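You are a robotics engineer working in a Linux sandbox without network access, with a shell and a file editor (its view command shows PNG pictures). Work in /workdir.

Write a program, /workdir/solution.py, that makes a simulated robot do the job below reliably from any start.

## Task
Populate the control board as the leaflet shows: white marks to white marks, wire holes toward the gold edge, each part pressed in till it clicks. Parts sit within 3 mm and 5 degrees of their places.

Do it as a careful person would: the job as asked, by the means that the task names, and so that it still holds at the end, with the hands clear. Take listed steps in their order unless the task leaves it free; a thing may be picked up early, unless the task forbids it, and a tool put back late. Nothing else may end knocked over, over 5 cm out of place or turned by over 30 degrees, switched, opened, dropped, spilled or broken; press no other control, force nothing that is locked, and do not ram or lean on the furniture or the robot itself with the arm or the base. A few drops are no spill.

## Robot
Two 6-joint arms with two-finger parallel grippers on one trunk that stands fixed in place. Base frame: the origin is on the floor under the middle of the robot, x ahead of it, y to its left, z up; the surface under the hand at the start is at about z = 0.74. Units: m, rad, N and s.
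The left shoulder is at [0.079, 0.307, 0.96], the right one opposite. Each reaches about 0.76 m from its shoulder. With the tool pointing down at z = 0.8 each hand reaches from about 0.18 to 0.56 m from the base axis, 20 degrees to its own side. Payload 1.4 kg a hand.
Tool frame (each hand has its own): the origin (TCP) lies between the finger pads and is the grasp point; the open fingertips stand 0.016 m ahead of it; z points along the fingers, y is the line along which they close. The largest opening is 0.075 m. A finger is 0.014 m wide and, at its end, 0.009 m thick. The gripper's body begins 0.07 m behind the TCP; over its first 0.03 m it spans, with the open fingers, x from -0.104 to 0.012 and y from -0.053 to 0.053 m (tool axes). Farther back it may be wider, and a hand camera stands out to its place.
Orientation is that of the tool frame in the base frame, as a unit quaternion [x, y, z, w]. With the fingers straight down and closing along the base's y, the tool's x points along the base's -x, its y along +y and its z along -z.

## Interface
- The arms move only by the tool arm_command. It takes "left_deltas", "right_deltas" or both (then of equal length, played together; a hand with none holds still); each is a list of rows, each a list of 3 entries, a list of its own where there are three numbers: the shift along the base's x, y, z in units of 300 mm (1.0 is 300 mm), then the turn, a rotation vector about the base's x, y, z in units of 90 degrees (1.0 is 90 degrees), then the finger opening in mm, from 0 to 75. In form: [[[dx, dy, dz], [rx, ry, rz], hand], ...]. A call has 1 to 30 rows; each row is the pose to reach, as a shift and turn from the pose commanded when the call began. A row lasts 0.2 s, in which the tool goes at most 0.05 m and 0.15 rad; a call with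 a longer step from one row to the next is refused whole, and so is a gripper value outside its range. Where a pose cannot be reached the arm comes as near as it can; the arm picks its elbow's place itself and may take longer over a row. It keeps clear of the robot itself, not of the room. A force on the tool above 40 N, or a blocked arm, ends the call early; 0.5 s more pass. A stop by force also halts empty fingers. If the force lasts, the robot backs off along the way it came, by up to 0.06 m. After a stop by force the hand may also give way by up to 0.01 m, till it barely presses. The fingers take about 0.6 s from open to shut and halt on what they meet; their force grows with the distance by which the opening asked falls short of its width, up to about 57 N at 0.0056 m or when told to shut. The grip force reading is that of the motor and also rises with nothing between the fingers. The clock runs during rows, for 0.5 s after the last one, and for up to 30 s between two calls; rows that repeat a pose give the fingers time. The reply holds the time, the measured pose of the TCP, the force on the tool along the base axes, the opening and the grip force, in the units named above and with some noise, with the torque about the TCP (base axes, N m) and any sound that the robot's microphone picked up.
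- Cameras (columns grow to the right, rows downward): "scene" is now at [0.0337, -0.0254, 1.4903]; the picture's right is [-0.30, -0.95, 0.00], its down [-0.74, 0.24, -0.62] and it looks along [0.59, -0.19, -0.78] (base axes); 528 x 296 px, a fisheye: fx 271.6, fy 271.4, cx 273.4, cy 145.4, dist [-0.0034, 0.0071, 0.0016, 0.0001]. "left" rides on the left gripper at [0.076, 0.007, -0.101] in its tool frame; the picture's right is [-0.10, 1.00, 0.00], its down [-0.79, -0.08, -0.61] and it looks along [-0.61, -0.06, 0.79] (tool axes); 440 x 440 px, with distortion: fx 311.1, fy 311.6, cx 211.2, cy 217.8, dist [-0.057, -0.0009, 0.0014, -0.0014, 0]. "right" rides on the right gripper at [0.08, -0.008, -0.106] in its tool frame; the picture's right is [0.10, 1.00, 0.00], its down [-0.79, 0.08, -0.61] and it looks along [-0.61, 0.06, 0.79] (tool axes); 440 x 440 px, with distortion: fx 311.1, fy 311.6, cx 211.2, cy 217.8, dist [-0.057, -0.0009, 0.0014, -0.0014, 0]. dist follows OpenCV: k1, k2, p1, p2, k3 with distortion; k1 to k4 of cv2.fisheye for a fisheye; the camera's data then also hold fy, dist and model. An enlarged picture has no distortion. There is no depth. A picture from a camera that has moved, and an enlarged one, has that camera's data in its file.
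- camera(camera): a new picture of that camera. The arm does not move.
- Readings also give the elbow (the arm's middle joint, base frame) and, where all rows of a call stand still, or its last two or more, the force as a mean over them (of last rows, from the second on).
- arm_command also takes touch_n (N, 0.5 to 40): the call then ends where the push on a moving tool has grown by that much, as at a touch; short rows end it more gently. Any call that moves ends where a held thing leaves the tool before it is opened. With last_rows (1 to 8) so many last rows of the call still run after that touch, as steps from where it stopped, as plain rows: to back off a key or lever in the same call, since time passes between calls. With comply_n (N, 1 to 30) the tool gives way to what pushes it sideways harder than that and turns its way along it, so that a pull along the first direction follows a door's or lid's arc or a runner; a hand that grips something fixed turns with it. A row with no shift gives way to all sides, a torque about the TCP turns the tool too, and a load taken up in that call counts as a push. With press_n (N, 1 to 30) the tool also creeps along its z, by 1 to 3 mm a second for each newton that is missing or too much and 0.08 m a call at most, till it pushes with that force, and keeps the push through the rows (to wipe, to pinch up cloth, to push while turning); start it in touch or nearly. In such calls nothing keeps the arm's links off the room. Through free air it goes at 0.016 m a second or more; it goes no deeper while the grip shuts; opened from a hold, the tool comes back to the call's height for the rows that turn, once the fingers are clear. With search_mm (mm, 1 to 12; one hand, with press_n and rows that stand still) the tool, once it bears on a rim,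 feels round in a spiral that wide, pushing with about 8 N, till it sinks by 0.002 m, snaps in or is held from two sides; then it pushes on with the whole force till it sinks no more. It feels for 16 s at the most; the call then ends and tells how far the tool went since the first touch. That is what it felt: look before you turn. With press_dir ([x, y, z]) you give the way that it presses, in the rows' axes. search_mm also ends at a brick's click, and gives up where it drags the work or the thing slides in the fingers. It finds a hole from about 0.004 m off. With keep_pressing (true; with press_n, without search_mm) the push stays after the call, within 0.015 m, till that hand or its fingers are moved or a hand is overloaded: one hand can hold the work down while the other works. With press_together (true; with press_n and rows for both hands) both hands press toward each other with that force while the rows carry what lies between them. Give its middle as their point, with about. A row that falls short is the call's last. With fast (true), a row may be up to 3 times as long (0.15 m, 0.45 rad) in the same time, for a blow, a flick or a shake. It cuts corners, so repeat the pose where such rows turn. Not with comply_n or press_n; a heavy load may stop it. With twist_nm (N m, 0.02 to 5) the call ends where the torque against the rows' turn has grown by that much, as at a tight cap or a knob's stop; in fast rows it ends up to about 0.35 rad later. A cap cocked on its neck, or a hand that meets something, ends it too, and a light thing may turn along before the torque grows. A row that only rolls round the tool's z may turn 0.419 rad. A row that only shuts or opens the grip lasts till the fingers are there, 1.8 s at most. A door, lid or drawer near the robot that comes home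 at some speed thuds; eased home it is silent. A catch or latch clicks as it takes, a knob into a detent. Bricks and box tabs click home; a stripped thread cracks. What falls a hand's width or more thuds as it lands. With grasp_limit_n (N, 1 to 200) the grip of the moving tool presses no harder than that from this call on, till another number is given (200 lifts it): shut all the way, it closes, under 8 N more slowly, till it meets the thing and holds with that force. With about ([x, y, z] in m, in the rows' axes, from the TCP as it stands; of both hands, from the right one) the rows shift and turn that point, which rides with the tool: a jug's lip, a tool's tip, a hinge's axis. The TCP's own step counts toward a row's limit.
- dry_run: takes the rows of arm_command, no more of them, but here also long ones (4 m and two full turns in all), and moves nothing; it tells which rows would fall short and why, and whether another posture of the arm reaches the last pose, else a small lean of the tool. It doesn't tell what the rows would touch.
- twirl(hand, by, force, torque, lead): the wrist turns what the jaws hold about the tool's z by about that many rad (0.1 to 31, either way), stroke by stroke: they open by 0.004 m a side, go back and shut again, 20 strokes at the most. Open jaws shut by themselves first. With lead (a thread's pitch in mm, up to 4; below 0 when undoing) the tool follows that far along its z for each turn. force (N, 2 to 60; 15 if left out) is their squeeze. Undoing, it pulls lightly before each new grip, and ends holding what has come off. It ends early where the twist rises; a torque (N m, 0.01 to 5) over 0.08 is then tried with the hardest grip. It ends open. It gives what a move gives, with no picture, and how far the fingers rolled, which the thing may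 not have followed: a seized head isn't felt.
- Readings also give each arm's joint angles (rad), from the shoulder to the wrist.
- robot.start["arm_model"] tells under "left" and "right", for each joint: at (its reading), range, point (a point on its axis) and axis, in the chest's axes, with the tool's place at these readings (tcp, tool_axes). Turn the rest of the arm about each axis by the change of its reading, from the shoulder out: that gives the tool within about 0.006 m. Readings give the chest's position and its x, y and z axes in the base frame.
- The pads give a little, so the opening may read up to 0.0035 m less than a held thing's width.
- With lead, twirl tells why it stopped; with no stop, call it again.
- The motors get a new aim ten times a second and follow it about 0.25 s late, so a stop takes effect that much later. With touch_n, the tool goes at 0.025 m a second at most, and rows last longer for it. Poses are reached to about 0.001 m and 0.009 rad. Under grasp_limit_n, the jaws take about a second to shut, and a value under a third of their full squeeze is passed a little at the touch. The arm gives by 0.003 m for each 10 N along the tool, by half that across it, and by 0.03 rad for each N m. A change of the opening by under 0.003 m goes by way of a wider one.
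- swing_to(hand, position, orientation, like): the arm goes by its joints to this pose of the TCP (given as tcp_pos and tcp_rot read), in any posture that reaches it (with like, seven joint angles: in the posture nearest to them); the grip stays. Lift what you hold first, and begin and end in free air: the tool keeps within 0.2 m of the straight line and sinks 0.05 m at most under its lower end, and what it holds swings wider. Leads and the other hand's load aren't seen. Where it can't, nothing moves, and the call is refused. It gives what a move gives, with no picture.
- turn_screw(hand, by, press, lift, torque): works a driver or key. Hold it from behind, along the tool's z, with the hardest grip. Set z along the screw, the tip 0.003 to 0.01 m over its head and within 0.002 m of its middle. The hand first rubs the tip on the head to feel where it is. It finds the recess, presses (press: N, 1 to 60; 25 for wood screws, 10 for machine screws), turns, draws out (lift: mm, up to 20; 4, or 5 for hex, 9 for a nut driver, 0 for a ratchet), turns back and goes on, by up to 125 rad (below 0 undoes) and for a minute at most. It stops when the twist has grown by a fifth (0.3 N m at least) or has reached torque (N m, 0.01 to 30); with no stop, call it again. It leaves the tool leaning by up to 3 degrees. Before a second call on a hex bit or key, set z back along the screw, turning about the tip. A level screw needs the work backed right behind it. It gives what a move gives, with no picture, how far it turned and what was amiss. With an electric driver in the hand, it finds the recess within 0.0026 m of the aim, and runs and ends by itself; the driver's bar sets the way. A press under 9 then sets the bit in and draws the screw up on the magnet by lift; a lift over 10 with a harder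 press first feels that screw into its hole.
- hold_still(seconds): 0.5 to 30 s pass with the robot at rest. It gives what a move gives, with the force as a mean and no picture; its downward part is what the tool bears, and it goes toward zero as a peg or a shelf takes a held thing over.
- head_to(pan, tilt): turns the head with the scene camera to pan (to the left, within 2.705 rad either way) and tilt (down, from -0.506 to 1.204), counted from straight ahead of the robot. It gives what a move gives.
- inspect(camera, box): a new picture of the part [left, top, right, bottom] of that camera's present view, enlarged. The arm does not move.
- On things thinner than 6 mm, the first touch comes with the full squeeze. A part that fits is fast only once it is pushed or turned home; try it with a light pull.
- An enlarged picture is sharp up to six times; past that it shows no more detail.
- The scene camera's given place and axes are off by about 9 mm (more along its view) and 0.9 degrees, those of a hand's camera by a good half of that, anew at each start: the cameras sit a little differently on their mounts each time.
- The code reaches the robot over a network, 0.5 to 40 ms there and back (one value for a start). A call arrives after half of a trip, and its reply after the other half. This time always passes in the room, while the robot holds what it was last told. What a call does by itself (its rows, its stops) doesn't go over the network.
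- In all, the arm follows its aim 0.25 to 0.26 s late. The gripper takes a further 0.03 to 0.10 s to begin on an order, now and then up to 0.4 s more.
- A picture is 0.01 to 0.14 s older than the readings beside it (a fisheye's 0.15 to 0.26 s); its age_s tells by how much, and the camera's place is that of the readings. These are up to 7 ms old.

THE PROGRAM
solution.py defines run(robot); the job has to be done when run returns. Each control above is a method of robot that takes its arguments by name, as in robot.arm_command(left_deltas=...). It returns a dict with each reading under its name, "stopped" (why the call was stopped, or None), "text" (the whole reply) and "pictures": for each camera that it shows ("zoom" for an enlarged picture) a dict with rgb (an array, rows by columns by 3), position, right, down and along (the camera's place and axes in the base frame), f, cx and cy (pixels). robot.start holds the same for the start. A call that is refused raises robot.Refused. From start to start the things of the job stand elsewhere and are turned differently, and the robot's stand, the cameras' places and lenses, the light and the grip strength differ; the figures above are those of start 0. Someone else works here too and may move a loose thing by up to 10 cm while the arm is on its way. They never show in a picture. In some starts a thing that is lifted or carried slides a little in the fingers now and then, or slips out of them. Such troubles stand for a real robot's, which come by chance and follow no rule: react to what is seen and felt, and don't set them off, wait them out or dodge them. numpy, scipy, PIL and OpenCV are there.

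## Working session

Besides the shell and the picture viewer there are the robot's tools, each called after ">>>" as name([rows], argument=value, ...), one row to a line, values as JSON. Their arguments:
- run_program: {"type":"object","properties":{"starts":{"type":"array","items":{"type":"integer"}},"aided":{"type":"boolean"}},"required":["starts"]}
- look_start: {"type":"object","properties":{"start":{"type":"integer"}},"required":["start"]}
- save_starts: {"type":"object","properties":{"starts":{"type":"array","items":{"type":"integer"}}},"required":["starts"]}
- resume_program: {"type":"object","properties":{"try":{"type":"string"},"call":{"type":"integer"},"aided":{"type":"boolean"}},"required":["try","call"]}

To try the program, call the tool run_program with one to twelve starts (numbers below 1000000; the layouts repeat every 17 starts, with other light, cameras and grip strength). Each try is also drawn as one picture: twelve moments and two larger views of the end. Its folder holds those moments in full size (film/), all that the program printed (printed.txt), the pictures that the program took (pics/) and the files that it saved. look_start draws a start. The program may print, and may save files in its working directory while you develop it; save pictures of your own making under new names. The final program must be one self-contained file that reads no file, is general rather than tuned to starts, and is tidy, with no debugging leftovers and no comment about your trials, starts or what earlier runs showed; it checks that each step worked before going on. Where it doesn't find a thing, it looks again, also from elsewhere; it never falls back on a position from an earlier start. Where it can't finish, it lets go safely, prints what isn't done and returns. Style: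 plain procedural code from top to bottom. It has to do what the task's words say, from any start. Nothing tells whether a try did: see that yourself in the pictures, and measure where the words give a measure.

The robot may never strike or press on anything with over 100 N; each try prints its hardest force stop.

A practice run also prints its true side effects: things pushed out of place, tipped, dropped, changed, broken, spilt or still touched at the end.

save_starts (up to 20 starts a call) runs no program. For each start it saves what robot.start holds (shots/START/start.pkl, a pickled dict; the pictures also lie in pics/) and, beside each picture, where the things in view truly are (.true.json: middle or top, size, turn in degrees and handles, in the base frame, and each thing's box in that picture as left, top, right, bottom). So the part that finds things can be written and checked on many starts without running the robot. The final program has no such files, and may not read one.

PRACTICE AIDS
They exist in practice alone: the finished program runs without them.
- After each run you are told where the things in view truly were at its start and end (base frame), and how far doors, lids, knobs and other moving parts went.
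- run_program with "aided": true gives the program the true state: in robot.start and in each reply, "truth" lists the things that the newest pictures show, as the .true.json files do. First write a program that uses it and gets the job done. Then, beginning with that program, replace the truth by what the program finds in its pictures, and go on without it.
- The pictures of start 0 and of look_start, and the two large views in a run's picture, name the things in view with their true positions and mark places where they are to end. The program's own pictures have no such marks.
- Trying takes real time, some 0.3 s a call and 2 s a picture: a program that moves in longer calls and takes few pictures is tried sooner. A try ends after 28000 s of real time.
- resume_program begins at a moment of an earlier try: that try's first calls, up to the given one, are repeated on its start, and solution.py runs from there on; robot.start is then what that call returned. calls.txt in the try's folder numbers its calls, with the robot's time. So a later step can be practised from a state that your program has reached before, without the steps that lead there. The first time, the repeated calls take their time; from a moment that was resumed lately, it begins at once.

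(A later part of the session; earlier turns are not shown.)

>>> run_program(starts=[141,142,143,144,145,146,147,148,149,150,151,152])

```text
start 141: the program ran to its end; ended at 1119 s after 670 calls; force stops 0; side effects: none; picture: runs/046_start141/film.png
truly, at the start (base frame, m): long chip middle [0.33, 0.318, 0.745], turned 79.0 degrees; short chip middle [0.283, 0.283, 0.745], turned 129.0 degrees; round blue capacitor middle [0.43, -0.16, 0.767], turned -144.0 degrees; round blue capacitor middle [0.43, -0.21, 0.767], turned -144.0 degrees; round blue capacitor middle [0.43, -0.26, 0.767], turned -144.0 degrees; black plug-in relay middle [0.454, 0.253, 0.755], turned -150.0 degrees; orange plug-in relay middle [0.472, 0.337, 0.755], turned -127.0 degrees; orange plug-in relay middle [0.377, 0.262, 0.755], turned -46.0 degrees; black plug-in relay middle [0.426, 0.392, 0.755], turned -100.0 degrees; red plug-in fuse middle [0.617, -0.197, 0.743], turned -46.0 degrees; yellow plug-in fuse middle [0.299, -0.314, 0.743], turned -37.0 degrees; purple plug-in fuse middle [0.257, -0.175, 0.743], turned -25.0 degrees; green terminal plug middle [0.263, -0.108, 0.751], turned -25.0 degrees; grey terminal plug middle [0.566, -0.075, 0.751], turned 31.0 degrees; white spacer middle [0.378, -0.133, 0.754], turned 135.0 degrees; white spacer middle [0.522, -0.11, 0.754], turned 118.0 degrees
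truly, at the end (base frame, m): long chip middle [0.39, 0.138, 0.762], turned -90.0 degrees; short chip middle [0.39, 0.048, 0.762], turned -90.0 degrees; round blue capacitor middle [0.338, 0.158, 0.767], turned -90.0 degrees; round blue capacitor middle [0.338, 0.03, 0.766], turned -90.0 degrees; round blue capacitor middle [0.338, 0.094, 0.767], turned -90.0 degrees; black plug-in relay middle [0.448, 0.17, 0.772], turned 90.0 degrees; orange plug-in relay middle [0.448, 0.124, 0.772], turned -90.0 degrees; orange plug-in relay middle [0.448, 0.078, 0.772], turned -90.0 degrees; black plug-in relay middle [0.448, 0.032, 0.772], turned 90.0 degrees; red plug-in fuse middle [0.378, -0.029, 0.767], turned 90.0 degrees; purple plug-in fuse middle [0.324, -0.029, 0.767], turned 90.0 degrees; green terminal plug middle [0.456, -0.026, 0.768], turned -90.0 degrees; grey terminal plug middle [0.416, -0.026, 0.768], turned -90.0 degrees; white spacer middle [0.39, 0.18, 0.77], turned -17.0 degrees; white spacer middle [0.39, 0.096, 0.77], turned 149.0 degrees; display module middle [0.39, 0.138, 0.783], turned -90.0 degrees

start 142: the program ran to its end; ended at 1116 s after 663 calls; force stops 0; side effects: none; picture: runs/046_start142/film.png
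truly, at the start (base frame, m): long chip middle [0.429, 0.459, 0.745], turned -145.0 degrees; short chip middle [0.261, 0.429, 0.745], turned -34.0 degrees; round blue capacitor middle [0.38, -0.11, 0.767], turned -144.0 degrees; round blue capacitor middle [0.38, -0.16, 0.767], turned -144.0 degrees; round blue capacitor middle [0.38, -0.21, 0.767], turned -144.0 degrees; black plug-in relay middle [0.244, 0.322, 0.755], turned -75.0 degrees; orange plug-in relay middle [0.537, 0.508, 0.755], turned 77.0 degrees; orange plug-in relay middle [0.639, 0.35, 0.755], turned -122.0 degrees; black plug-in relay middle [0.545, 0.228, 0.755], turned 7.0 degrees; red plug-in fuse middle [0.223, -0.067, 0.743], turned -164.0 degrees; yellow plug-in fuse middle [0.205, 0.006, 0.743], turned 100.0 degrees; purple plug-in fuse middle [0.247, -0.202, 0.743], turned -61.0 degrees; green terminal plug middle [0.536, -0.001, 0.751], turned -86.0 degrees; grey terminal plug middle [0.218, -0.245, 0.751], turned -81.0 degrees; white spacer middle [0.392, -0.065, 0.754], turned -77.0 degrees; white spacer middle [0.421, -0.25, 0.754], turned 81.0 degrees
truly, at the end (base frame, m): short chip middle [0.34, 0.098, 0.762], turned -90.0 degrees; round blue capacitor middle [0.288, 0.207, 0.767], turned -90.0 degrees; round blue capacitor middle [0.288, 0.079, 0.767], turned -90.0 degrees; round blue capacitor middle [0.288, 0.143, 0.767], turned -90.0 degrees; black plug-in relay middle [0.398, 0.082, 0.772], turned -90.0 degrees; orange plug-in relay middle [0.398, 0.174, 0.772], turned 90.0 degrees; orange plug-in relay middle [0.397, 0.128, 0.772], turned -90.0 degrees; black plug-in relay middle [0.397, 0.219, 0.772], turned -90.0 degrees; yellow plug-in fuse middle [0.301, 0.021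, 0.767], turned 90.0 degrees; green terminal plug middle [0.406, 0.023, 0.768], turned -90.0 degrees; grey terminal plug middle [0.366, 0.024, 0.767], turned -90.0 degrees; white spacer middle [0.34, 0.23, 0.77], turned 134.0 degrees; white spacer middle [0.34, 0.146, 0.77], turned 170.0 degrees; display module middle [0.34, 0.188, 0.783], turned 90.0 degrees

start 143: the program ran to its end; ended at 1054 s after 667 calls; force stops 0; side effects: none; picture: runs/046_start143/film.png
truly, at the start (base frame, m): long chip middle [0.458, 0.326, 0.745], turned -180.0 degrees; short chip middle [0.536, 0.28, 0.745], turned 95.0 degrees; round blue capacitor middle [0.48, -0.26, 0.767], turned -144.0 degrees; round blue capacitor middle [0.48, -0.31, 0.767], turned -144.0 degrees; round blue capacitor middle [0.48, -0.36, 0.767], turned -144.0 degrees; orange plug-in relay middle [0.323, 0.016, 0.755], turned -62.0 degrees; orange plug-in relay middle [0.634, -0.124, 0.755], turned 95.0 degrees; black plug-in relay middle [0.392, 0.227, 0.755], turned -178.0 degrees; yellow plug-in fuse middle [0.429, -0.23, 0.743], turned 110.0 degrees; purple plug-in fuse middle [0.574, -0.1, 0.743], turned 107.0 degrees; green terminal plug middle [0.576, -0.337, 0.751], turned -158.0 degrees; display module middle [0.601, 0.038, 0.745], turned -68.0 degrees; control board middle [0.44, -0.03, 0.763], turned -90.0 degrees
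truly, at the end (base frame, m): long chip middle [0.44, 0.038, 0.762], turned -90.0 degrees; short chip middle [0.44, -0.052, 0.761], turned -90.0 degrees; round blue capacitor middle [0.388, 0.057, 0.767], turned -90.0 degrees; round blue capacitor middle [0.388, -0.071, 0.767], turned -90.0 degrees; round blue capacitor middle [0.388, -0.007, 0.767], turned -90.0 degrees; black plug-in relay middle [0.498, -0.068, 0.772], turned 90.0 degrees; orange plug-in relay middle [0.497, 0.024, 0.772], turned 90.0 degrees; orange plug-in relay middle [0.497, -0.022, 0.772], turned 90.0 degrees; black plug-in relay middle [0.498, 0.07, 0.772], turned 90.0 degrees; red plug-in fuse middle [0.428, -0.13, 0.767], turned 90.0 degrees; yellow plug-in fuse middle [0.401, -0.129, 0.767], turned 90.0 degrees; purple plug-in fuse middle [0.374, -0.129, 0.767], turned 90.0 degrees; green terminal plug middle [0.506, -0.126, 0.768], turned -90.0 degrees; grey terminal plug middle [0.466, -0.126, 0.767], turned -90.0 degrees; white spacer middle [0.44, 0.08, 0.77], turned 152.0 degrees; display module middle [0.44, 0.038, 0.783], turned -90.0 degrees

start 144: the program ran to its end; ended at 1146 s after 712 calls; force stops 0; side effects: none; picture: runs/046_start144/film.png
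truly, at the start (base frame, m): long chip middle [0.654, 0.113, 0.745], turned -1.0 degrees; short chip middle [0.401, 0.349, 0.745], turned 88.0 degrees; round blue capacitor middle [0.53, -0.11, 0.767], turned -144.0 degrees; round blue capacitor middle [0.53, -0.16, 0.767], turned -144.0 degrees; round blue capacitor middle [0.53, -0.21, 0.767], turned -144.0 degrees; black plug-in relay middle [0.416, 0.419, 0.755], turned -152.0 degrees; orange plug-in relay middle [0.591, 0.517, 0.755], turned -154.0 degrees; orange plug-in relay middle [0.466, 0.459, 0.755], turned -168.0 degrees; black plug-in relay middle [0.518, 0.356, 0.755], turned -164.0 degrees; red plug-in fuse middle [0.585, -0.112, 0.743], turned -161.0 degrees; yellow plug-in fuse middle [0.628, -0.24, 0.743], turned 63.0 degrees; purple plug-in fuse middle [0.628, 0.056, 0.743], turned 1.0 degrees; green terminal plug middle [0.474, -0.214, 0.751], turned 150.0 degrees; white spacer middle [0.551, -0.063, 0.754], turned 116.0 degrees; white spacer middle [0.373, -0.055, 0.754], turned -143.0 degrees; display module middle [0.549, 0.415, 0.745], turned -168.0 degrees
truly, at the end (base frame, m): long chip middle [0.49, 0.189, 0.763], turned -90.0 degrees; short chip middle [0.49, 0.098, 0.762], turned -90.0 degrees; round blue capacitor middle [0.438, 0.208, 0.767], turned -90.0 degrees; round blue capacitor middle [0.438, 0.145, 0.768], turned -90.0 degrees; round blue capacitor middle [0.438, 0.08, 0.767], turned -90.0 degrees; black plug-in relay middle [0.548, 0.22, 0.772], turned -90.0 degrees; orange plug-in relay middle [0.548, 0.128, 0.772], turned 90.0 degrees; orange plug-in relay middle [0.547, 0.174, 0.772], turned -90.0 degrees; black plug-in relay middle [0.547, 0.082, 0.772], turned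 -90.0 degrees; purple plug-in fuse middle [0.424, 0.021, 0.767], turned 89.0 degrees; green terminal plug middle [0.556, 0.025, 0.768], turned -90.0 degrees; white spacer middle [0.49, 0.146, 0.77], turned 56.0 degrees; white spacer middle [0.49, 0.23, 0.77], turned 99.0 degrees; display module middle [0.49, 0.188, 0.783], turned 90.0 degrees

start 145: the program ran to its end; ended at 1083 s after 687 calls; force stops 0; side effects: none; picture: runs/046_start145/film.png
truly, at the start (base frame, m): long chip middle [0.387, 0.157, 0.745], turned -21.0 degrees; short chip middle [0.399, 0.252, 0.745], turned -105.0 degrees; round blue capacitor middle [0.53, -0.26, 0.767], turned -144.0 degrees; round blue capacitor middle [0.53, -0.31, 0.767], turned -144.0 degrees; round blue capacitor middle [0.53, -0.36, 0.767], turned -144.0 degrees; black plug-in relay middle [0.665, 0.052, 0.755], turned -22.0 degrees; orange plug-in relay middle [0.545, 0.346, 0.755], turned 144.0 degrees; orange plug-in relay middle [0.542, 0.191, 0.755], turned 106.0 degrees; black plug-in relay middle [0.457, 0.236, 0.755], turned 93.0 degrees; red plug-in fuse middle [0.49, -0.23, 0.743], turned 45.0 degrees; yellow plug-in fuse middle [0.451, -0.291, 0.745], turned 123.0 degrees; purple plug-in fuse middle [0.419, -0.431, 0.743], turned 126.0 degrees; green terminal plug middle [0.378, -0.204, 0.751], turned -161.0 degrees; white spacer middle [0.517, 0.149, 0.754], turned 65.0 degrees; display module middle [0.628, 0.245, 0.745], turned -84.0 degrees
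truly, at the end (base frame, m): short chip middle [0.49, -0.051, 0.763], turned -90.0 degrees; round blue capacitor middle [0.438, -0.07, 0.766], turned -90.0 degrees; round blue capacitor middle [0.438, -0.006, 0.767], turned -90.0 degrees; round blue capacitor middle [0.438, 0.058, 0.767], turned -90.0 degrees; black plug-in relay middle [0.548, -0.067, 0.772], turned -90.0 degrees; orange plug-in relay middle [0.547, 0.025, 0.772], turned 90.0 degrees; orange plug-in relay middle [0.547, -0.021, 0.772], turned 89.0 degrees; black plug-in relay middle [0.547, 0.07, 0.772], turned 90.0 degrees; red plug-in fuse middle [0.478, -0.128, 0.767], turned 90.0 degrees; yellow plug-in fuse middle [0.451, -0.129, 0.767], turned 91.0 degrees; green terminal plug middle [0.556, -0.125, 0.768], turned -90.0 degrees; grey terminal plug middle [0.516, -0.125, 0.768], turned -90.0 degrees; white spacer middle [0.49, -0.004, 0.77], turned -98.0 degrees; white spacer middle [0.49, 0.08, 0.77], turned -99.0 degrees; display module middle [0.49, 0.038, 0.783], turned 90.0 degrees

start 146: the program ran to its end; ended at 1141 s after 707 calls; force stops 0; side effects: none; picture: runs/046_start146/film.png
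truly, at the start (base frame, m): long chip middle [0.42, 0.369, 0.745], turned 167.0 degrees; round blue capacitor middle [0.48, -0.16, 0.767], turned -144.0 degrees; round blue capacitor middle [0.48, -0.21, 0.767], turned -144.0 degrees; round blue capacitor middle [0.48, -0.26, 0.767], turned -144.0 degrees; black plug-in relay middle [0.543, 0.367, 0.755], turned 35.0 degrees; orange plug-in relay middle [0.32, 0.144, 0.755], turned 29.0 degrees; orange plug-in relay middle [0.574, 0.068, 0.755], turned -37.0 degrees; black plug-in relay middle [0.46, 0.311, 0.755], turned 154.0 degrees; red plug-in fuse middle [0.338, -0.246, 0.743], turned 157.0 degrees; yellow plug-in fuse middle [0.544, -0.166, 0.743], turned 15.0 degrees; purple plug-in fuse middle [0.559, -0.299, 0.743], turned -167.0 degrees; green terminal plug middle [0.343, -0.317, 0.751], turned 101.0 degrees; grey terminal plug middle [0.648, -0.077, 0.751], turned -85.0 degrees; white spacer middle [0.553, -0.086, 0.754], turned -7.0 degrees; white spacer middle [0.59, -0.046, 0.754], turned -18.0 degrees; display module middle [0.575, 0.214, 0.745], turned 61.0 degrees
truly, at the end (base frame, m): short chip middle [0.44, 0.049, 0.763], turned -90.0 degrees; round blue capacitor middle [0.388, 0.094, 0.767], turned -90.0 degrees; round blue capacitor middle [0.388, 0.03, 0.767], turned -90.0 degrees; round blue capacitor middle [0.388, 0.158, 0.766], turned -90.0 degrees; black plug-in relay middle [0.498, 0.032, 0.772], turned 90.0 degrees; orange plug-in relay middle [0.498, 0.125, 0.772], turned -90.0 degrees; orange plug-in relay middle [0.498, 0.078, 0.772], turned -89.0 degrees; black plug-in relay middle [0.498, 0.17, 0.772], turned 90.0 degrees; yellow plug-in fuse middle [0.401, -0.029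, 0.767], turned 90.0 degrees; green terminal plug middle [0.506, -0.026, 0.768], turned -90.0 degrees; grey terminal plug middle [0.466, -0.025, 0.767], turned -90.0 degrees; white spacer middle [0.44, 0.18, 0.77], turned -66.0 degrees; white spacer middle [0.44, 0.096, 0.77], turned -3.0 degrees; display module middle [0.44, 0.138, 0.783], turned -90.0 degrees

start 147: the program ran to its end; ended at 1289 s after 690 calls; force stops 0; side effects: none; picture: runs/046_start147/film.png
truly, at the start (base frame, m): long chip middle [0.268, 0.201, 0.745], turned 104.0 degrees; short chip middle [0.28, 0.27, 0.745], turned -79.0 degrees; round blue capacitor middle [0.38, -0.21, 0.767], turned -144.0 degrees; round blue capacitor middle [0.38, -0.26, 0.767], turned -144.0 degrees; round blue capacitor middle [0.38, -0.31, 0.767], turned -144.0 degrees; black plug-in relay middle [0.344, 0.378, 0.755], turned -21.0 degrees; orange plug-in relay middle [0.318, 0.432, 0.755], turned -5.0 degrees; orange plug-in relay middle [0.574, 0.266, 0.755], turned -5.0 degrees; black plug-in relay middle [0.338, 0.299, 0.755], turned 179.0 degrees; red plug-in fuse middle [0.437, -0.364, 0.743], turned -27.0 degrees; yellow plug-in fuse middle [0.484, -0.01, 0.743], turned -8.0 degrees; purple plug-in fuse middle [0.537, -0.075, 0.743], turned 175.0 degrees; green terminal plug middle [0.228, -0.171, 0.751], turned -165.0 degrees; grey terminal plug middle [0.53, -0.241, 0.751], turned -9.0 degrees; white spacer middle [0.547, 0.076, 0.754], turned -113.0 degrees; white spacer middle [0.383, 0.216, 0.754], turned -28.0 degrees
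truly, at the end (base frame, m): long chip middle [0.34, 0.088, 0.762], turned -90.0 degrees; short chip middle [0.34, -0.002, 0.762], turned -90.0 degrees; round blue capacitor middle [0.288, 0.108, 0.767], turned -90.0 degrees; round blue capacitor middle [0.288, -0.02, 0.767], turned -90.0 degrees; round blue capacitor middle [0.288, 0.044, 0.767], turned -90.0 degrees; black plug-in relay middle [0.398, -0.018, 0.772], turned -90.0 degrees; orange plug-in relay middle [0.398, 0.074, 0.772], turned -91.0 degrees; orange plug-in relay middle [0.398, 0.028, 0.772], turned -90.0 degrees; black plug-in relay middle [0.398, 0.12, 0.772], turned 90.0 degrees; yellow plug-in fuse middle [0.301, -0.079, 0.767], turned 90.0 degrees; green terminal plug middle [0.406, -0.076, 0.768], turned -90.0 degrees; grey terminal plug middle [0.366, -0.076, 0.767], turned -90.0 degrees; white spacer middle [0.34, 0.046, 0.77], turned -68.0 degrees; white spacer middle [0.34, 0.13, 0.77], turned -162.0 degrees; display module middle [0.34, 0.088, 0.783], turned 90.0 degrees

start 148: the program ran to its end; ended at 1105 s after 681 calls; force stops 0; side effects: none; picture: runs/046_start148/film.png
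truly, at the start (base frame, m): long chip middle [0.517, 0.082, 0.745], turned 54.0 degrees; short chip middle [0.425, 0.175, 0.745], turned -149.0 degrees; round blue capacitor middle [0.38, -0.31, 0.767], turned -144.0 degrees; round blue capacitor middle [0.38, -0.36, 0.767], turned -144.0 degrees; round blue capacitor middle [0.38, -0.41, 0.767], turned -144.0 degrees; black plug-in relay middle [0.445, 0.331, 0.755], turned 88.0 degrees; orange plug-in relay middle [0.589, 0.248, 0.755], turned -50.0 degrees; orange plug-in relay middle [0.42, 0.248, 0.755], turned 68.0 degrees; black plug-in relay middle [0.354, 0.209, 0.755], turned 95.0 degrees; red plug-in fuse middle [0.233, -0.279, 0.743], turned 159.0 degrees; yellow plug-in fuse middle [0.398, -0.255, 0.743], turned -45.0 degrees; purple plug-in fuse middle [0.267, -0.468, 0.743], turned 83.0 degrees; green terminal plug middle [0.478, -0.431, 0.751], turned 119.0 degrees; grey terminal plug middle [0.22, -0.439, 0.751], turned -163.0 degrees; white spacer middle [0.462, -0.27, 0.754], turned 90.0 degrees; white spacer middle [0.482, -0.202, 0.754], turned -92.0 degrees
truly, at the end (base frame, m): short chip middle [0.34, -0.102, 0.762], turned -89.0 degrees; round blue capacitor middle [0.288, -0.119, 0.766], turned -90.0 degrees; round blue capacitor middle [0.288, -0.055, 0.767], turned -90.0 degrees; round blue capacitor middle [0.288, 0.008, 0.767], turned -90.0 degrees; black plug-in relay middle [0.398, -0.118, 0.772], turned -90.0 degrees; orange plug-in relay middle [0.398, -0.072, 0.772], turned -90.0 degrees; orange plug-in relay middle [0.398, -0.026, 0.772], turned 90.0 degrees; black plug-in relay middle [0.397, 0.02, 0.772], turned 90.0 degrees; yellow plug-in fuse middle [0.301, -0.178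, 0.767], turned 90.0 degrees; green terminal plug middle [0.406, -0.175, 0.768], turned -90.0 degrees; grey terminal plug middle [0.366, -0.175, 0.767], turned -89.0 degrees; white spacer middle [0.34, -0.054, 0.77], turned -167.0 degrees; white spacer middle [0.34, 0.03, 0.77], turned -15.0 degrees; display module middle [0.34, -0.012, 0.783], turned -90.0 degrees

start 149: the program ran to its end; ended at 1126 s after 670 calls; force stops 0; side effects: none; picture: runs/046_start149/film.png
truly, at the start (base frame, m): long chip middle [0.323, 0.312, 0.745], turned 54.0 degrees; short chip middle [0.313, 0.431, 0.745], turned 53.0 degrees; round blue capacitor middle [0.43, -0.11, 0.767], turned -144.0 degrees; round blue capacitor middle [0.43, -0.16, 0.767], turned -144.0 degrees; round blue capacitor middle [0.43, -0.21, 0.767], turned -144.0 degrees; black plug-in relay middle [0.455, 0.488, 0.755], turned 19.0 degrees; orange plug-in relay middle [0.572, 0.291, 0.755], turned -82.0 degrees; orange plug-in relay middle [0.562, 0.175, 0.755], turned 151.0 degrees; black plug-in relay middle [0.271, 0.298, 0.755], turned -73.0 degrees; red plug-in fuse middle [0.605, -0.178, 0.743], turned 22.0 degrees; yellow plug-in fuse middle [0.505, 0.144, 0.743], turned -115.0 degrees; purple plug-in fuse middle [0.588, 0.065, 0.743], turned -110.0 degrees; green terminal plug middle [0.488, -0.053, 0.751], turned -1.0 degrees; grey terminal plug middle [0.373, -0.126, 0.751], turned -108.0 degrees; white spacer middle [0.566, 0.111, 0.754], turned -15.0 degrees; white spacer middle [0.255, -0.011, 0.754], turned 147.0 degrees
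truly, at the end (base frame, m): short chip middle [0.39, 0.098, 0.762], turned -90.0 degrees; round blue capacitor middle [0.338, 0.143, 0.767], turned -90.0 degrees; round blue capacitor middle [0.338, 0.079, 0.766], turned -90.0 degrees; round blue capacitor middle [0.338, 0.207, 0.767], turned -90.0 degrees; black plug-in relay middle [0.448, 0.22, 0.772], turned -91.0 degrees; orange plug-in relay middle [0.448, 0.174, 0.772], turned 90.0 degrees; orange plug-in relay middle [0.448, 0.128, 0.772], turned -90.0 degrees; black plug-in relay middle [0.448, 0.082, 0.772], turned -90.0 degrees; yellow plug-in fuse middle [0.351, 0.021, 0.767], turned 90.0 degrees; purple plug-in fuse middle [0.324, 0.02, 0.767], turned 90.0 degrees; green terminal plug middle [0.456, 0.024, 0.768], turned -90.0 degrees; grey terminal plug middle [0.416, 0.024, 0.768], turned -90.0 degrees; white spacer middle [0.39, 0.146, 0.77], turned 29.0 degrees; white spacer middle [0.39, 0.23, 0.77], turned 40.0 degrees; display module middle [0.39, 0.188, 0.783], turned -90.0 degrees

start 150: the program ran to its end; ended at 2030 s after 1001 calls; force stops 0; side effects: none; picture: runs/046_start150/film.png
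truly, at the start (base frame, m): long chip middle [0.42, 0.341, 0.745], turned 2.0 degrees; short chip middle [0.436, 0.121, 0.745], turned 116.0 degrees; round blue capacitor middle [0.43, -0.31, 0.767], turned -144.0 degrees; round blue capacitor middle [0.43, -0.36, 0.767], turned -144.0 degrees; round blue capacitor middle [0.43, -0.41, 0.767], turned -144.0 degrees; black plug-in relay middle [0.29, 0.194, 0.755], turned 44.0 degrees; orange plug-in relay middle [0.322, 0.099, 0.755], turned 109.0 degrees; orange plug-in relay middle [0.407, 0.249, 0.755], turned 54.0 degrees; black plug-in relay middle [0.276, -0.01, 0.755], turned 81.0 degrees; red plug-in fuse middle [0.516, -0.249, 0.743], turned -53.0 degrees; yellow plug-in fuse middle [0.614, -0.08, 0.743], turned 148.0 degrees; purple plug-in fuse middle [0.564, -0.436, 0.743], turned 24.0 degrees; green terminal plug middle [0.472, -0.275, 0.751], turned -91.0 degrees; grey terminal plug middle [0.552, -0.086, 0.751], turned 42.0 degrees; white spacer middle [0.267, 0.097, 0.754], turned 105.0 degrees; white spacer middle [0.434, -0.248, 0.754], turned 126.0 degrees
truly, at the end (base frame, m): long chip middle [0.341, -0.013, 0.765], turned -90.0 degrees; short chip middle [0.341, -0.102, 0.766], turned -90.0 degrees; round blue capacitor middle [0.289, -0.12, 0.772], turned -90.0 degrees; round blue capacitor middle [0.289, -0.057, 0.772], turned -90.0 degrees; round blue capacitor middle [0.289, 0.007, 0.773], turned -90.0 degrees; black plug-in relay middle [0.399, -0.119, 0.773], turned 90.0 degrees; orange plug-in relay middle [0.399, -0.026, 0.773], turned 90.0 degrees; orange plug-in relay middle [0.399, -0.072, 0.773], turned 90.0 degrees; black plug-in relay middle [0.399, 0.019, 0.773],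 turned 90.0 degrees; red plug-in fuse middle [0.329, -0.179, 0.771], turned 90.0 degrees; yellow plug-in fuse middle [0.302, -0.177, 0.776], turned 93.0 degrees; purple plug-in fuse middle [0.564, -0.436, 0.743], turned 24.0 degrees; green terminal plug middle [0.472, -0.275, 0.751], turned -91.0 degrees; grey terminal plug middle [0.552, -0.086, 0.751], turned 42.0 degrees; white spacer middle [0.434, -0.248, 0.754], turned 126.0 degrees; display module middle [0.298, 0.283, 0.745], turned -103.0 degrees
^^^^^^^^^^^^^^^^^^^^^^^^^^^^^^^^^^^^^^^^^^^^^^^^^^^^^^^^^^^
  File "solution.py", line 2136, in call
    if t - T0 > LIMIT: raise RuntimeError("dev time limit")
                       ^^^^^^^^^^^^^^^^^^^^^^^^^^^^^^^^^^^^
RuntimeError: dev time limit

start 151: the program ran to its end; ended at 1123 s after 689 calls; force stops 0; side effects: none; picture: runs/046_start151/film.png
truly, at the start (base frame, m): long chip middle [0.583, 0.354, 0.745], turned 23.0 degrees; short chip middle [0.608, 0.123, 0.745], turned 47.0 degrees; round blue capacitor middle [0.48, -0.26, 0.767], turned -144.0 degrees; round blue capacitor middle [0.48, -0.31, 0.767], turned -144.0 degrees; round blue capacitor middle [0.48, -0.36, 0.767], turned -144.0 degrees; black plug-in relay middle [0.399, 0.452, 0.755], turned 42.0 degrees; orange plug-in relay middle [0.558, 0.256, 0.755], turned 62.0 degrees; orange plug-in relay middle [0.349, 0.349, 0.755], turned 85.0 degrees; black plug-in relay middle [0.316, 0.108, 0.755], turned -66.0 degrees; yellow plug-in fuse middle [0.625, -0.142, 0.743], turned -180.0 degrees; green terminal plug middle [0.672, -0.101, 0.751], turned 124.0 degrees; grey terminal plug middle [0.306, -0.348, 0.751], turned -21.0 degrees; white spacer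 middle [0.484, 0.144, 0.754], turned -144.0 degrees; white spacer middle [0.569, -0.326, 0.754], turned 36.0 degrees; display module middle [0.419, 0.261, 0.745], turned 172.0 degrees; control board middle [0.44, -0.03, 0.763], turned -90.0 degrees
truly, at the end (base frame, m): short chip middle [0.44, -0.052, 0.762], turned -90.0 degrees; round blue capacitor middle [0.388, 0.058, 0.767], turned -90.0 degrees; round blue capacitor middle [0.388, -0.07, 0.767], turned -90.0 degrees; round blue capacitor middle [0.388, -0.006, 0.767], turned -90.0 degrees; black plug-in relay middle [0.498, -0.068, 0.772], turned 90.0 degrees; orange plug-in relay middle [0.498, 0.024, 0.772], turned 90.0 degrees; orange plug-in relay middle [0.498, -0.022, 0.772], turned -90.0 degrees; black plug-in relay middle [0.498, 0.07, 0.772], turned -89.0 degrees; red plug-in fuse middle [0.428, -0.128, 0.767], turned 90.0 degrees; yellow plug-in fuse middle [0.401, -0.129, 0.767], turned 90.0 degrees; purple plug-in fuse middle [0.374, -0.129, 0.767], turned 90.0 degrees; green terminal plug middle [0.506, -0.126, 0.768], turned -90.0 degrees; grey terminal plug middle [0.466, -0.125, 0.768], turned -90.0 degrees; white spacer middle [0.44, 0.08, 0.77], turned -114.0 degrees; white spacer middle [0.44, -0.004, 0.77], turned -25.0 degrees; display module middle [0.44, 0.038, 0.783], turned 90.0 degrees

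start 152: the program ran to its end; ended at 1279 s after 770 calls; force stops 0; side effects: none; picture: runs/046_start152/film.png
truly, at the start (base frame, m): long chip middle [0.51, 0.385, 0.745], turned 7.0 degrees; short chip middle [0.393, 0.3, 0.745], turned 124.0 degrees; round blue capacitor middle [0.48, -0.26, 0.767], turned -144.0 degrees; round blue capacitor middle [0.48, -0.31, 0.767], turned -144.0 degrees; round blue capacitor middle [0.48, -0.36, 0.767], turned -144.0 degrees; black plug-in relay middle [0.634, 0.058, 0.755], turned 178.0 degrees; orange plug-in relay middle [0.396, 0.155, 0.755], turned -179.0 degrees; orange plug-in relay middle [0.402, 0.226, 0.755], turned -76.0 degrees; black plug-in relay middle [0.415, 0.363, 0.755], turned -62.0 degrees; red plug-in fuse middle [0.647, -0.375, 0.743], turned 43.0 degrees; yellow plug-in fuse middle [0.604, 0.008, 0.743], turned 76.0 degrees; purple plug-in fuse middle [0.483, -0.409, 0.743], turned -56.0 degrees; green terminal plug middle [0.64, -0.174, 0.751], turned 115.0 degrees; grey terminal plug middle [0.571, -0.203, 0.751], turned -105.0 degrees; white spacer middle [0.53, -0.21, 0.754], turned -62.0 degrees; white spacer middle [0.57, 0.064, 0.754], turned 57.0 degrees
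truly, at the end (base frame, m): short chip middle [0.416, -0.051, 0.765], turned -90.0 degrees; round blue capacitor middle [0.365, 0.058, 0.772], turned -90.0 degrees; round blue capacitor middle [0.364, -0.07, 0.771], turned -90.0 degrees; round blue capacitor middle [0.365, -0.006, 0.772], turned -90.0 degrees; black plug-in relay middle [0.475, -0.067, 0.773], turned 90.0 degrees; orange plug-in relay middle [0.474, 0.024, 0.773], turned -90.0 degrees; orange plug-in relay middle [0.474, -0.022, 0.773], turned -90.0 degrees; black plug-in relay middle [0.475, 0.071, 0.773], turned -90.0 degrees; yellow plug-in fuse middle [0.377, -0.128, 0.771], turned 90.0 degrees; green terminal plug middle [0.482, -0.125, 0.768], turned -90.0 degrees; grey terminal plug middle [0.442, -0.126, 0.77], turned -90.0 degrees; white spacer middle [0.417, 0.08, 0.773], turned 13.0 degrees; white spacer middle [0.417, -0.004, 0.773], turned -33.0 degrees; display module middle [0.417, 0.038, 0.786], turned -90.0 degrees
```

```bash
cd /workdir; python3 dev/sum.py 046 | grep ^RUN; grep -l " ROCK" runs/046*/dbg.txt; for s in 150 152; do echo == $s; grep -n "ROCK\|rocked\|widesight\|=====\|LOST" runs/046_start$s/dbg.txt | head -70 | cut -c1-130; done
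```

```text
runs/046_start141/dbg.txt
runs/046_start144/dbg.txt
runs/046_start150/dbg.txt
runs/046_start152/dbg.txt
== 150
65:128 ===== long chip
78:151 ===== short chip
91:177 ===== capacitor
110:217 ROCK d=[0. 7. 0.]
112:222 ===== capacitor
124:248 rocked right by=[  1.7 -30.    4.9   1.5  -1.4  -3.8]
126:252 rocked right by=[  0.  -31.    4.9   1.6  -1.4  -3.6]
133:257 ===== capacitor
146:288 rocked left by=[ -0.8 -30.4   2.2   2.2   1.3  -4.3]
148:294 rocked left by=[ -2.3 -32.3  -0.1   2.2  -0.1  -4.1]
150:299 rocked left by=[ -2.4 -31.5   1.8   2.4   0.4  -4.4]
159:313 rocked left by=[  1.  -27.    3.    1.9   1.3  -2.3]
167:324 ===== black relay
172:335 rocked left by=[  5.7 -28.6   0.1   0.2  -0.3  -3.5]
174:340 rocked left by=[  5.3 -26.5   2.8   0.1  -0.1  -4. ]
182:346 ===== orange relay
187:360 rocked right by=[ -6.8 -28.5   2.6  -0.5  -0.4  -4.4]
189:364 rocked right by=[ -6.1 -28.8   3.4  -0.5  -0.4  -3.5]
197:370 ===== orange relay
202:382 rocked left by=[  0.6 -28.2   4.4   1.4   0.5  -4.5]
204:387 rocked left by=[ -0.5 -30.1   5.5   1.9   0.   -4.3]
206:392 rocked left by=[ -0.6 -29.8  -0.1   0.9  -0.9  -5. ]
208:397 rocked left by=[  0.3 -30.   -0.7   1.   -1.1  -4.9]
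215:402 ===== black relay
221:417 rocked right by=[ -0.1 -30.9   1.6  -0.1  -0.1  -3.4]
223:421 rocked right by=[ -1.3 -29.1   0.6   1.2  -1.5  -2.7]
226:428 rocked right by=[  0.4 -28.6   0.8   0.4  -0.8  -2.4]
228:431 rocked right by=[ -2.3 -26.6   1.2  -0.2   0.2  -3.7]
230:436 rocked right by=[ -1.5 -27.   -1.4  -0.9  -0.   -2.8]
236:444 rocked right by=[  0.7 -28.8  -1.7   0.4  -0.1  -3.5]
239:454 rocked right by=[ -0.1 -28.3  -0.4  -1.3   0.4  -3.2]
241:459 rocked right by=[ -0.7 -27.2  -0.5  -1.4   0.1  -2.5]
248:464 ===== red fuse
262:493 rocked right by=[  5.8 -32.3  -6.1   2.2   1.2  -6. ]
280:519 widesight
281:519 rocked right by=[  1.2 -35.6  10.6  17.3   0.8  -5.5]
296:540 widesight
297:540 rocked right by=[  4.3 -35.9  11.2  28.4   0.5  -6.6]
310:560 widesight
311:560 rocked right by=[  3.1 -42.3   9.4  42.8   0.   -7.2]
320:576 rocked right by=[  5.3 -42.3   7.3  44.9  -1.5  -8.9]
322:580 rocked right by=[  4.6 -42.3   3.2  44.5  -0.9  -8.9]
332:592 rocked right by=[ -1.4 -43.6   5.5  43.4   0.7  -6.8]
340:601 ===== yellow fuse
355:629 rocked right by=[  2.9 -43.5   2.   47.1  -0.1  -7.9]
368:651 rocked right by=[  1.1 -42.8   9.7  47.5  -1.9 -10.4]
370:657 rocked right by=[  3.  -43.5   6.7  47.9  -1.4 -10. ]
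372:660 rocked right by=[  2.8 -41.6   5.9  46.4  -0.3  -9.9]
378:667 rocked right by=[  2.6 -41.7   0.7  44.3   0.7 -10.6]
381:675 rocked right by=[  3.7 -43.7  -4.1  45.9   0.4  -9.9]
383:679 rocked right by=[  1.9 -43.9  -3.3  45.8   0.3  -9.6]
392:691 rocked right by=[ -2.2 -41.6   1.8  41.9   1.3  -8.2]
395:692 LOST
404:705 rocked right by=[  2.6 -40.9  -3.3  41.6  -0.7  -5.3]
405:709 rocked right by=[  3.2 -41.6  -4.4  40.8  -0.3 -11. ]
415:730 rocked right by=[  0.8 -41.5  -5.7  40.6  -0.4  -6.5]
433:752 rocked right by=[ -4.3 -39.5  -7.2  41.   -1.4  -3.3]
461:799 rocked right by=[  1.9 -42.1  -2.2  41.7  -0.   -6.2]
471:803 rocked right by=[  0.3 -41.9  -4.6  39.4  -0.1  -6.6]
472:807 rocked right by=[ -1.2 -44.3   1.9  41.8   1.1  -2.8]
483:811 rocked right by=[  2.8 -36.   -6.3  41.   -2.1  -1.9]
489:816 rocked right by=[  0.6 -39.1   1.2  39.8   0.8  -5. ]
490:821 rocked right by=[  1.8 -41.8  -5.4  41.3  -0.3  -8.3]
492:825 rocked right by=[ -2.8 -37.6  -4.8  38.6  -0.4  -4.5]
493:830 rocked right by=[  1.1 -43.2   0.9  40.8   1.1  -6.6]
506:837 rocked right by=[ -4.4 -42.8  -3.4  39.8   0.5  -6.2]
507:841 rocked right by=[  2.3 -47.1  -1.5  41.3   0.1  -5.5]
536:876 rocked right by=[ -0.5 -43.6  -4.2  42.1  -0.5  -2. ]
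567:910 rocked right by=[ -1.3 -43.5  -3.4  39.6   0.2  -8.1]
568:914 rocked right by=[ -0.3 -42.5   0.4  41.3   0.7  -3.6]
== 152
3:61 ===== long chip
15:82 ===== short chip
34:123 ===== capacitor
52:159 ROCK d=[0. 7. 0.]
54:164 ===== capacitor
59:176 rocked right by=[  1.3 -30.3   6.    2.   -1.3  -3.6]
61:180 rocked right by=[  1.5 -31.1   7.3   2.3  -0.9  -3.9]
63:185 rocked right by=[  2.9 -30.5   7.4   2.   -0.2  -3.6]
65:188 rocked right by=[  2.6 -30.9   6.8   2.3  -0.9  -3.9]
72:193 ===== capacitor
84:220 rocked right by=[ -0.3 -30.7   3.1   0.8   0.6  -3.3]
86:226 rocked right by=[  0.5 -29.   -2.1   1.2  -1.   -3.6]
93:231 ===== black relay
98:243 rocked left by=[  1.1 -28.4  -1.    0.7   0.9  -0.2]
100:249 rocked left by=[  1.7 -27.9  -5.5   0.8  -0.2  -0.5]
102:254 rocked left by=[ -0.5 -28.3  -2.6   0.6  -0.1  -0.4]
104:259 rocked left by=[  0.4 -26.8  -7.6   1.4  -1.2  -0.3]
112:265 ===== orange relay
117:275 rocked left by=[  0.5 -28.1  -4.1   0.9   0.9  -4.2]
119:280 rocked left by=[ -0.  -31.3   1.4   0.9  -0.1  -3.9]
121:283 rocked left by=[  2.  -29.9  -1.9   0.   -0.4  -4.5]
129:289 ===== orange relay
134:299 rocked left by=[ -0.7 -30.8  -0.4   2.4   0.2  -4.8]
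137:305 rocked left by=[  0.4 -29.9  -1.2   1.8   0.2  -5.2]
145:311 ===== black relay
150:321 rocked left by=[  2.  -28.   -2.7   3.    0.8  -0.8]
153:329 rocked left by=[  0.5 -28.8  -3.3   2.8  -0.1  -1.1]
155:332 rocked left by=[ -0.5 -28.8  -4.5   3.   -1.   -0.6]
157:337 rocked left by=[  0.3 -28.3  -5.8   2.1  -1.3  -1.1]
164:346 rocked left by=[  2.  -27.5  -4.8   1.3  -1.1  -1.9]
166:351 rocked left by=[  1.8 -28.2  -4.7   2.8   0.8  -0.4]
173:356 ===== red fuse
187:384 rocked right by=[  4.8 -31.6  -4.7   2.1   1.5  -5.6]
205:408 widesight
206:408 rocked right by=[ -0.3 -35.    9.4  16.2   0.7  -5.5]
216:427 rocked right by=[  1.6 -33.1   8.3  17.5  -1.3  -7. ]
219:435 rocked right by=[  2.5 -37.6   9.5  18.    0.   -7.5]
221:440 rocked right by=[  5.4 -34.5   3.4  17.2   0.1  -7.1]
228:445 ===== yellow fuse
257:509 rocked right by=[  0.3 -34.7   5.7  16.6  -0.1  -5.7]
271:530 rocked right by=[ -1.1 -33.1   9.4  15.7  -0.8  -7.1]
273:536 rocked right by=[  1.8 -33.2   7.   16.8  -1.5  -7.2]
275:539 rocked right by=[  2.7 -33.4  10.6  16.2  -1.   -7.4]
282:544 ===== purple fuse
296:570 rocked right by=[  2.4 -36.    4.7  18.3  -0.6  -5.9]
310:591 rocked right by=[  1.5 -37.    8.9  21.5  -1.7  -9. ]
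312:597 rocked right by=[  4.3 -36.5  10.5  21.3  -0.8  -8.8]
315:604 rocked right by=[  6.1 -36.9   9.9  20.9  -1.1  -9.2]
317:608 rocked right by=[  6.1 -36.2   4.9  21.5  -1.3  -8.9]
319:612 rocked right by=[  7.  -37.2   4.8  22.   -1.3  -9.2]
326:617 ===== grey plug
332:633 rocked right by=[ -0.6 -30.9   5.3  19.3  -0.6  -4.8]
335:643 rocked right by=[  0.4 -31.7   7.   18.8  -0.   -4.8]
339:656 rocked right by=[ -2.2 -29.4   7.8  18.8   0.7  -4.9]
346:661 ===== green plug
357:685 rocked right by=[  1.6 -30.7   3.7  19.6  -0.1  -0.9]
359:691 rocked right by=[ -0.  -29.1   5.7  19.1   1.   -1.2]
366:696 ===== spacer
371:706 rocked right by=[ -1.7 -31.9   3.8  19.3  -0.6  -4.9]
373:712 rocked right by=[ -4.1 -31.7   3.8  19.2  -0.3  -5.7]
379:716 ===== spacer
388:733 widesight
389:733 rocked left by=[  1.2 -33.9   4.2  20.4   1.3  -1.6]
391:737 rocked left by=[  0.4 -32.6   4.9  20.8   1.7  -2.3]
397:741 ===== display
403:755 rocked left by=[  1.4 -31.4   2.5  18.8   0.7  -2.3]
405:760 rocked left by=[  0.  -31.3   0.6  19.   -0.3  -2.2]
407:764 rocked left by=[  0.6 -32.8   0.4  18.4  -1.   -1.8]
```

```bash
cd /workdir; cat src/70_seat.py
```

```text
# ---------------------------------------------------------------- seating a part

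def entry_height(name):
    """How far over its seat a part is clear of its socket."""
    return 0.0145 if name == "capacitor" else 0.0055 if kind(name) in ("chip", "relay") else 0.0075


def seating_pose(hand, goal, turning=0):
    """The goal as it suits the held part best, or None if it can't be seated from this grasp; turning costs so much per rad."""
    held = S[hand]["held"]
    poses = alike(held["name"], goal, False)
    if held["name"] in ROUND:
        twist = np.degrees(np.arctan2(held["grasp"][1, 1], held["grasp"][0, 1]))
        poses = poses @ turn(Z, -twist)
    leans = (0, 3, -3, 6, -6) if kind(held["name"]) == "fuse" else (0,)
    for lenience, lean in itertools.product((0, 0.002, 0.004), leans):
        tried = poses @ at(0, 0, 5) @ turn(Y, lean) @ at(0, 0, -5)
        costs = pose_costs(hand, raised(tried, lenience), held["grasp"][None], np.array([held["width"]]), True)[:, 0]
        if costs.min() < np.inf:
            return tried[np.argmin(costs + [turning * norm(gap(held_pose(hand), T)[:3]) for T in tried])]
    return None


def pivot(hand, end):
    """Swing a fuse in the fingers till its blades stand at this angle: grip it lightly and wipe them on a wall."""
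    held = S[hand]["held"]
    hinge, start = apply(inv(held["grasp"]), FUSE_TOP), blade_angle(held["grasp"])
    path, way, force = wipe(hand, start, end, hinge), np.sign(end - start), 1.5
    dbg("pivot", start=start, end=end, hinge=hinge * 1e3, ok=path is not None and np.degrees(np.arctan2(path[0][2, 0], -path[0][2, 2])), x=path is not None and apply(path[0], hinge) * 1e3)
    if path is None or not travel(hand, raised(path[0], 0.035)) or not holds(hand):
        return
    sight_near(hand, path[0][:3, 3] * 0.7)
    glide(hand, pose([-way * 0.004, 0, 0.01]) @ path[0])
    set_fingers(hand, 0, grasp_limit_n=1)
    settle(hand, pose(-way * 0.004 * X) @ path[0], 0.0015, 0.001, 3)
    marks = way * path[:, 0, 3]
    for _ in range(30):
        place = way * tool(hand)[0, 3]
        if place > marks[-1] + 0.0005 or force > 16 or not holds(hand):
            break
        step = np.clip(marks[-1] + 0.001 - place, 0.0012, 0.002)
        T = pose([way * (place + step), path[0][1, 3], np.interp(place - 0.001, marks, path[:, 2, 3])], path[0][:3, :3])
        push(hand, T, way * X, apply(T, hinge) - 0.015 * Z, force * way * X)
        force = max(0, force + 400 * (place + step - way * tool(hand)[0, 3]))
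        dbg("   wipe", force=force, miss=gap(T, tool(hand))[3:] * 1e3, past=(way * tool(hand)[0, 3] - marks[-1]) * 1e3, felt=np.array(S["now"][hand + "_ft_force"]))
    ease(hand)
    glide(hand, pose([-way * 0.006, 0, 0.002]) @ tool(hand))
    set_fingers(hand, 0, grasp_limit_n=200)
    rise(hand, 0.02)
    held.update(grasp=held["grasp"] @ pose(hinge) @ turn(Y, start - end) @ pose(0.001 * Z - hinge), spreads=(0.2, 0.0015, 0.0015))
    if holds(hand):
        measure_grasp(hand)
        dbg("pivoted", angle=blade_angle(held["grasp"]), tool=np.degrees(np.arctan2(tool(hand)[2, 0], -tool(hand)[2, 2])), hinge=apply(inv(held["grasp"]), FUSE_TOP) * 1e3)
        truth_check(hand, np.eye(4))


def line_up(hand, goal):
    """Set the held part on the mouth of its socket; gives the tool's pose for the seated part, or None."""
    held = S[hand]["held"]
    entry, middle = entry_height(held["name"]), apply(goal, SHAPES[held["name"]]["middle"])
    if not holds(hand) or not sight_near(hand, middle):
        return None
    measure_grasp(hand)
    truth_check(hand, goal)
    place = seating_pose(hand, goal, 3)
    if place is None:
        return None
    T = place @ held["grasp"]
    if norm(gap(tool(hand), T)[:3]) > 0.5 and not (travel(hand, raised(T, entry + 0.008)) and sight_near(hand, middle)):
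        return None
    for tolerance in np.linspace(0.0009, 0.0015, 7):
        settle(hand, raised(T, entry + 0.003), 0.001, 0.0015, 3)
        glide(hand, raised(T, entry - 0.003), 0.004, free=False)
        miss = apply(held_pose(hand), SHAPES[held["name"]]["middle"]) - middle
        if abs(miss[:2]).max() < tolerance + 0.0006:
            sight_board(hand, middle * [0.8, 0.8, 0], 0.06)
            miss = apply(held_pose(hand), SHAPES[held["name"]]["middle"]) - middle
        dbg("entered", miss=miss * 1e3, tilt=np.degrees(np.arctan2(T[2, 0], -T[2, 2])))
        if not tolerance < abs(miss[:2]).max() < 0.015 or miss[2] < entry - 0.0025:
            truth_check(hand, goal)
            break
    return T if holds(hand) and norm(miss[:2]) < 0.006 else None


def clicked():
    return S["clicks"] > 0


def press(hand, T, point, depth, most):
    """Push straight down at the point, ever harder, while the tool sinks by this depth to T or till something clicks."""
    for force in range(5, most + 1, 7):
        height = tool(hand)[2, 3] - T[2, 3]
        if clicked() or force > 12 and height > 0.6 * depth:
            break
        pushed = push(hand, raised(T, max(0, height - 0.003)), -Z, point, -force * Z)
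        dbg("pressed", force=force, miss=gap(T, tool(hand)) * 1e3, felt=np.array(S["now"][hand + "_ft_force"]))
        if not pushed:
            break
    ease(hand)
    dbg("eased", miss=gap(T, tool(hand)) * 1e3, felt=np.array(S["now"][hand + "_ft_force"]))


def caught(hand):
    """Whether the held part sticks in its socket. It is tried sideways, as a pull would lift the whole board."""
    T, places = tool(hand), []
    for shift in (0.005, -0.005, 0):
        glide(hand, pose([shift, shift, 0]) @ T, 0.008, free=False)
        places.append(tool(hand)[:2, 3])
    dbg("wiggle", travel=norm(places[0] - places[1]) * 1e3)
    return norm(places[0] - places[1]) < 0.0055


def insert(hand, goal):
    """Try to put the held part into its socket; tells whether it went in, though it may not have clicked."""
    held = S[hand]["held"]
    entry, middle = entry_height(held["name"]), apply(goal, SHAPES[held["name"]]["middle"])
    most = 19 if kind(held["name"]) in ("relay", "plug") else 12
    travel(hand, raised(goal @ held["grasp"], entry + 0.008))
    for x, y in ((0, 0), (0, 0), (1.5, 0), (-1.5, 0), (0, 1.5), (0, -1.5)):
        T = line_up(hand, at(x, y, 0) @ goal)
        if T is None:
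            break
        press(hand, T, middle, entry, most)
        if clicked():
            return True
        if caught(hand):
            press(hand, T, middle, 1, most)
            return True
        truth_check(hand, goal)
        rise(hand, 0.01)
    return False


def stands_in_socket(hand, name, goal):
    """Whether the hand's camera shows the part in its socket, or upright on the socket's mouth."""
    body = SHAPES[name]
    middle = apply(goal, body["middle"])
    if not sight_near(hand, middle):
        return False
    view = dict(zoom(hand, middle, body["radius"] + 0.015), table=S[hand]["table"])
    view["screens"] = screens(view["fingers"] + S["fixed"])
    doubt = np.diag([0.04, 0.04, 0.03, 0.001, 0.001, 0.002]) ** 2
    score, T = max((locate(view, name, middle + height * Z, 0.0025, [raised(goal, height)], doubt)
                    for height in np.linspace(0, entry_height(name), 4)), key=lambda fit: fit[0])
    miss = apply(T, body["middle"]) - middle
    dbg("stands", score=score, miss=miss * 1e3, turned=norm(gap(goal, T)[:3]) * 1e3, draw=(view, name, T))
    return score > 0.55 and norm(miss[:2]) < 0.004 and norm(gap(goal, T)[:3]) < 0.2


def press_home(hand, name, goal):
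    """Press on a part that stands in its socket with the shut fingertips, till it clicks; tells whether it did."""
    top = top_of(name, goal)
    cost, T = fingertip_pose(hand, top, 0 * Z)
    if cost == np.inf:
        hand = OTHER[hand]
        cost, T = fingertip_pose(hand, top, 0 * Z)
        park(OTHER[hand])
    for _ in range(3):
        set_fingers(hand, 40)
        if clicked() or cost == np.inf or not travel(hand, raised(T, 0.03)) or not stands_in_socket(hand, name, goal):
            break
        dbg("thumb", cost=cost, tilt=np.degrees(np.arctan2(T[2, 0], -T[2, 2])))
        set_fingers(hand, 0, grasp_limit_n=200)
        settle(hand, raised(T, 0.01), 0.001, 0.0015, 3)
        glide(hand, raised(T, 0.001), 0.004, free=False)
        press(hand, T, top, 1, 26)
        rise(hand, 0.03)
    return clicked()


def seat(hand, goal):
    """Try to seat the held part; tells whether it clicked. If not, the hand may still hold it."""
    name, S["clicks"] = S[hand]["held"]["name"], 0
    if not insert(hand, goal) and holds(hand):
        return False
    near = norm((held_pose(hand) - goal)[:2, 3]) < 0.01
    let_go(hand, 30 * (name == "capacitor"))  # wider than its clips, or the fingers would lift the board by them
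    rise(hand, 0.035)
    if near and not clicked():
        press_home(hand, name, goal)
    dbg("left", clicked=clicked())
    truth_check(hand, goal, name)
    return clicked()
```

```bash
cd /workdir; OMP_NUM_THREADS=1 python3 dev/sum.py 046 2>&1 | tail -40 | cut -c1-220; for s in 141 142 143 144 145 146 147 148 149 151 152; do echo $s $(grep -c LOST runs/046_start$s/dbg.txt) $(grep -c "left clicked=True" runs/046_start$s/dbg.txt) $(grep -c "choice" runs/046_start$s/dbg.txt) $(grep -c thumb runs/046_start$s/dbg.txt) $(grep -ci thud runs/046_start$s/dbg.txt) $(cat runs/046_start$s/printed.txt | head -3); done
```

```text
046_start141 17 yelfus@379:survey2,closer1,drag1 | 
046_start142 17 yelfus@349:reach3,survey1,drag1 purfus@447:survey1,drag1 | 
046_start143 17 shochi@106:wiggle1,thumb1 | 
046_start144 17 cap@191:wiggle1,thumb1 redfus@353:survey1 greplu@606:slid1 | 
046_start145 17 blarel@319:slid1,lowscore1 yelfus@440:slid1 | 
046_start146 17 lonchi@59:wiggle1,survey1,thumb1,closer1 cap@146:wiggle1,thumb1 purfus@499:slid1,pivot2 | 
046_start147 17 cap@181:wiggle1,lowscore1,thumb1 greplu@529:survey6,closer5,elsewhere1 | 
046_start148 17 shochi@96:wiggle1,survey1,thumb1,closer1 cap@162:slid1 cap@240:wiggle1,thumb1 yelfus@458:nosight8 purfus@524:slid1 | 
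046_start149 17 orarel@251:survey1,closer2 | 
046_start150 11 cap@257:wiggle1,slid1,thumb1 blarel@402:wiggle1,entered8 redfus@464:wiggle1,reach3,nosight9,slid1,pivot4,thumb1 yelfus@601:noclick1,LOST1,wiggle2,reach3,survey31,nosight56,closer15,elsewhere21 | ^^^^^^^^^
  File "solution.py", line 2136, in call
    if t - T0 > LIMIT: raise RuntimeError("dev time limit")
                       ^^^^^^^^^^^^^^^^^^^^^^^^^^^^^^^^^^^^
RuntimeError: dev time limit
046_start151 17 shochi@104:wiggle1,thumb1 | 
046_start152 17 blarel@311:wiggle1,slid1,lowscore1 redfus@356:nosight3,slid1,pivot2 yelfus@445:survey1,closer1 spa@716:nosight3 | 
141 0 17 23 0 0
142 0 17 22 0 0
143 0 17 22 1 0
144 0 17 25 1 0
145 0 17 24 0 0
146 0 17 22 2 0
147 0 17 23 1 0
148 0 17 23 2 0
149 0 17 24 0 0
151 0 17 24 1 0
152 0 17 25 0 0
```

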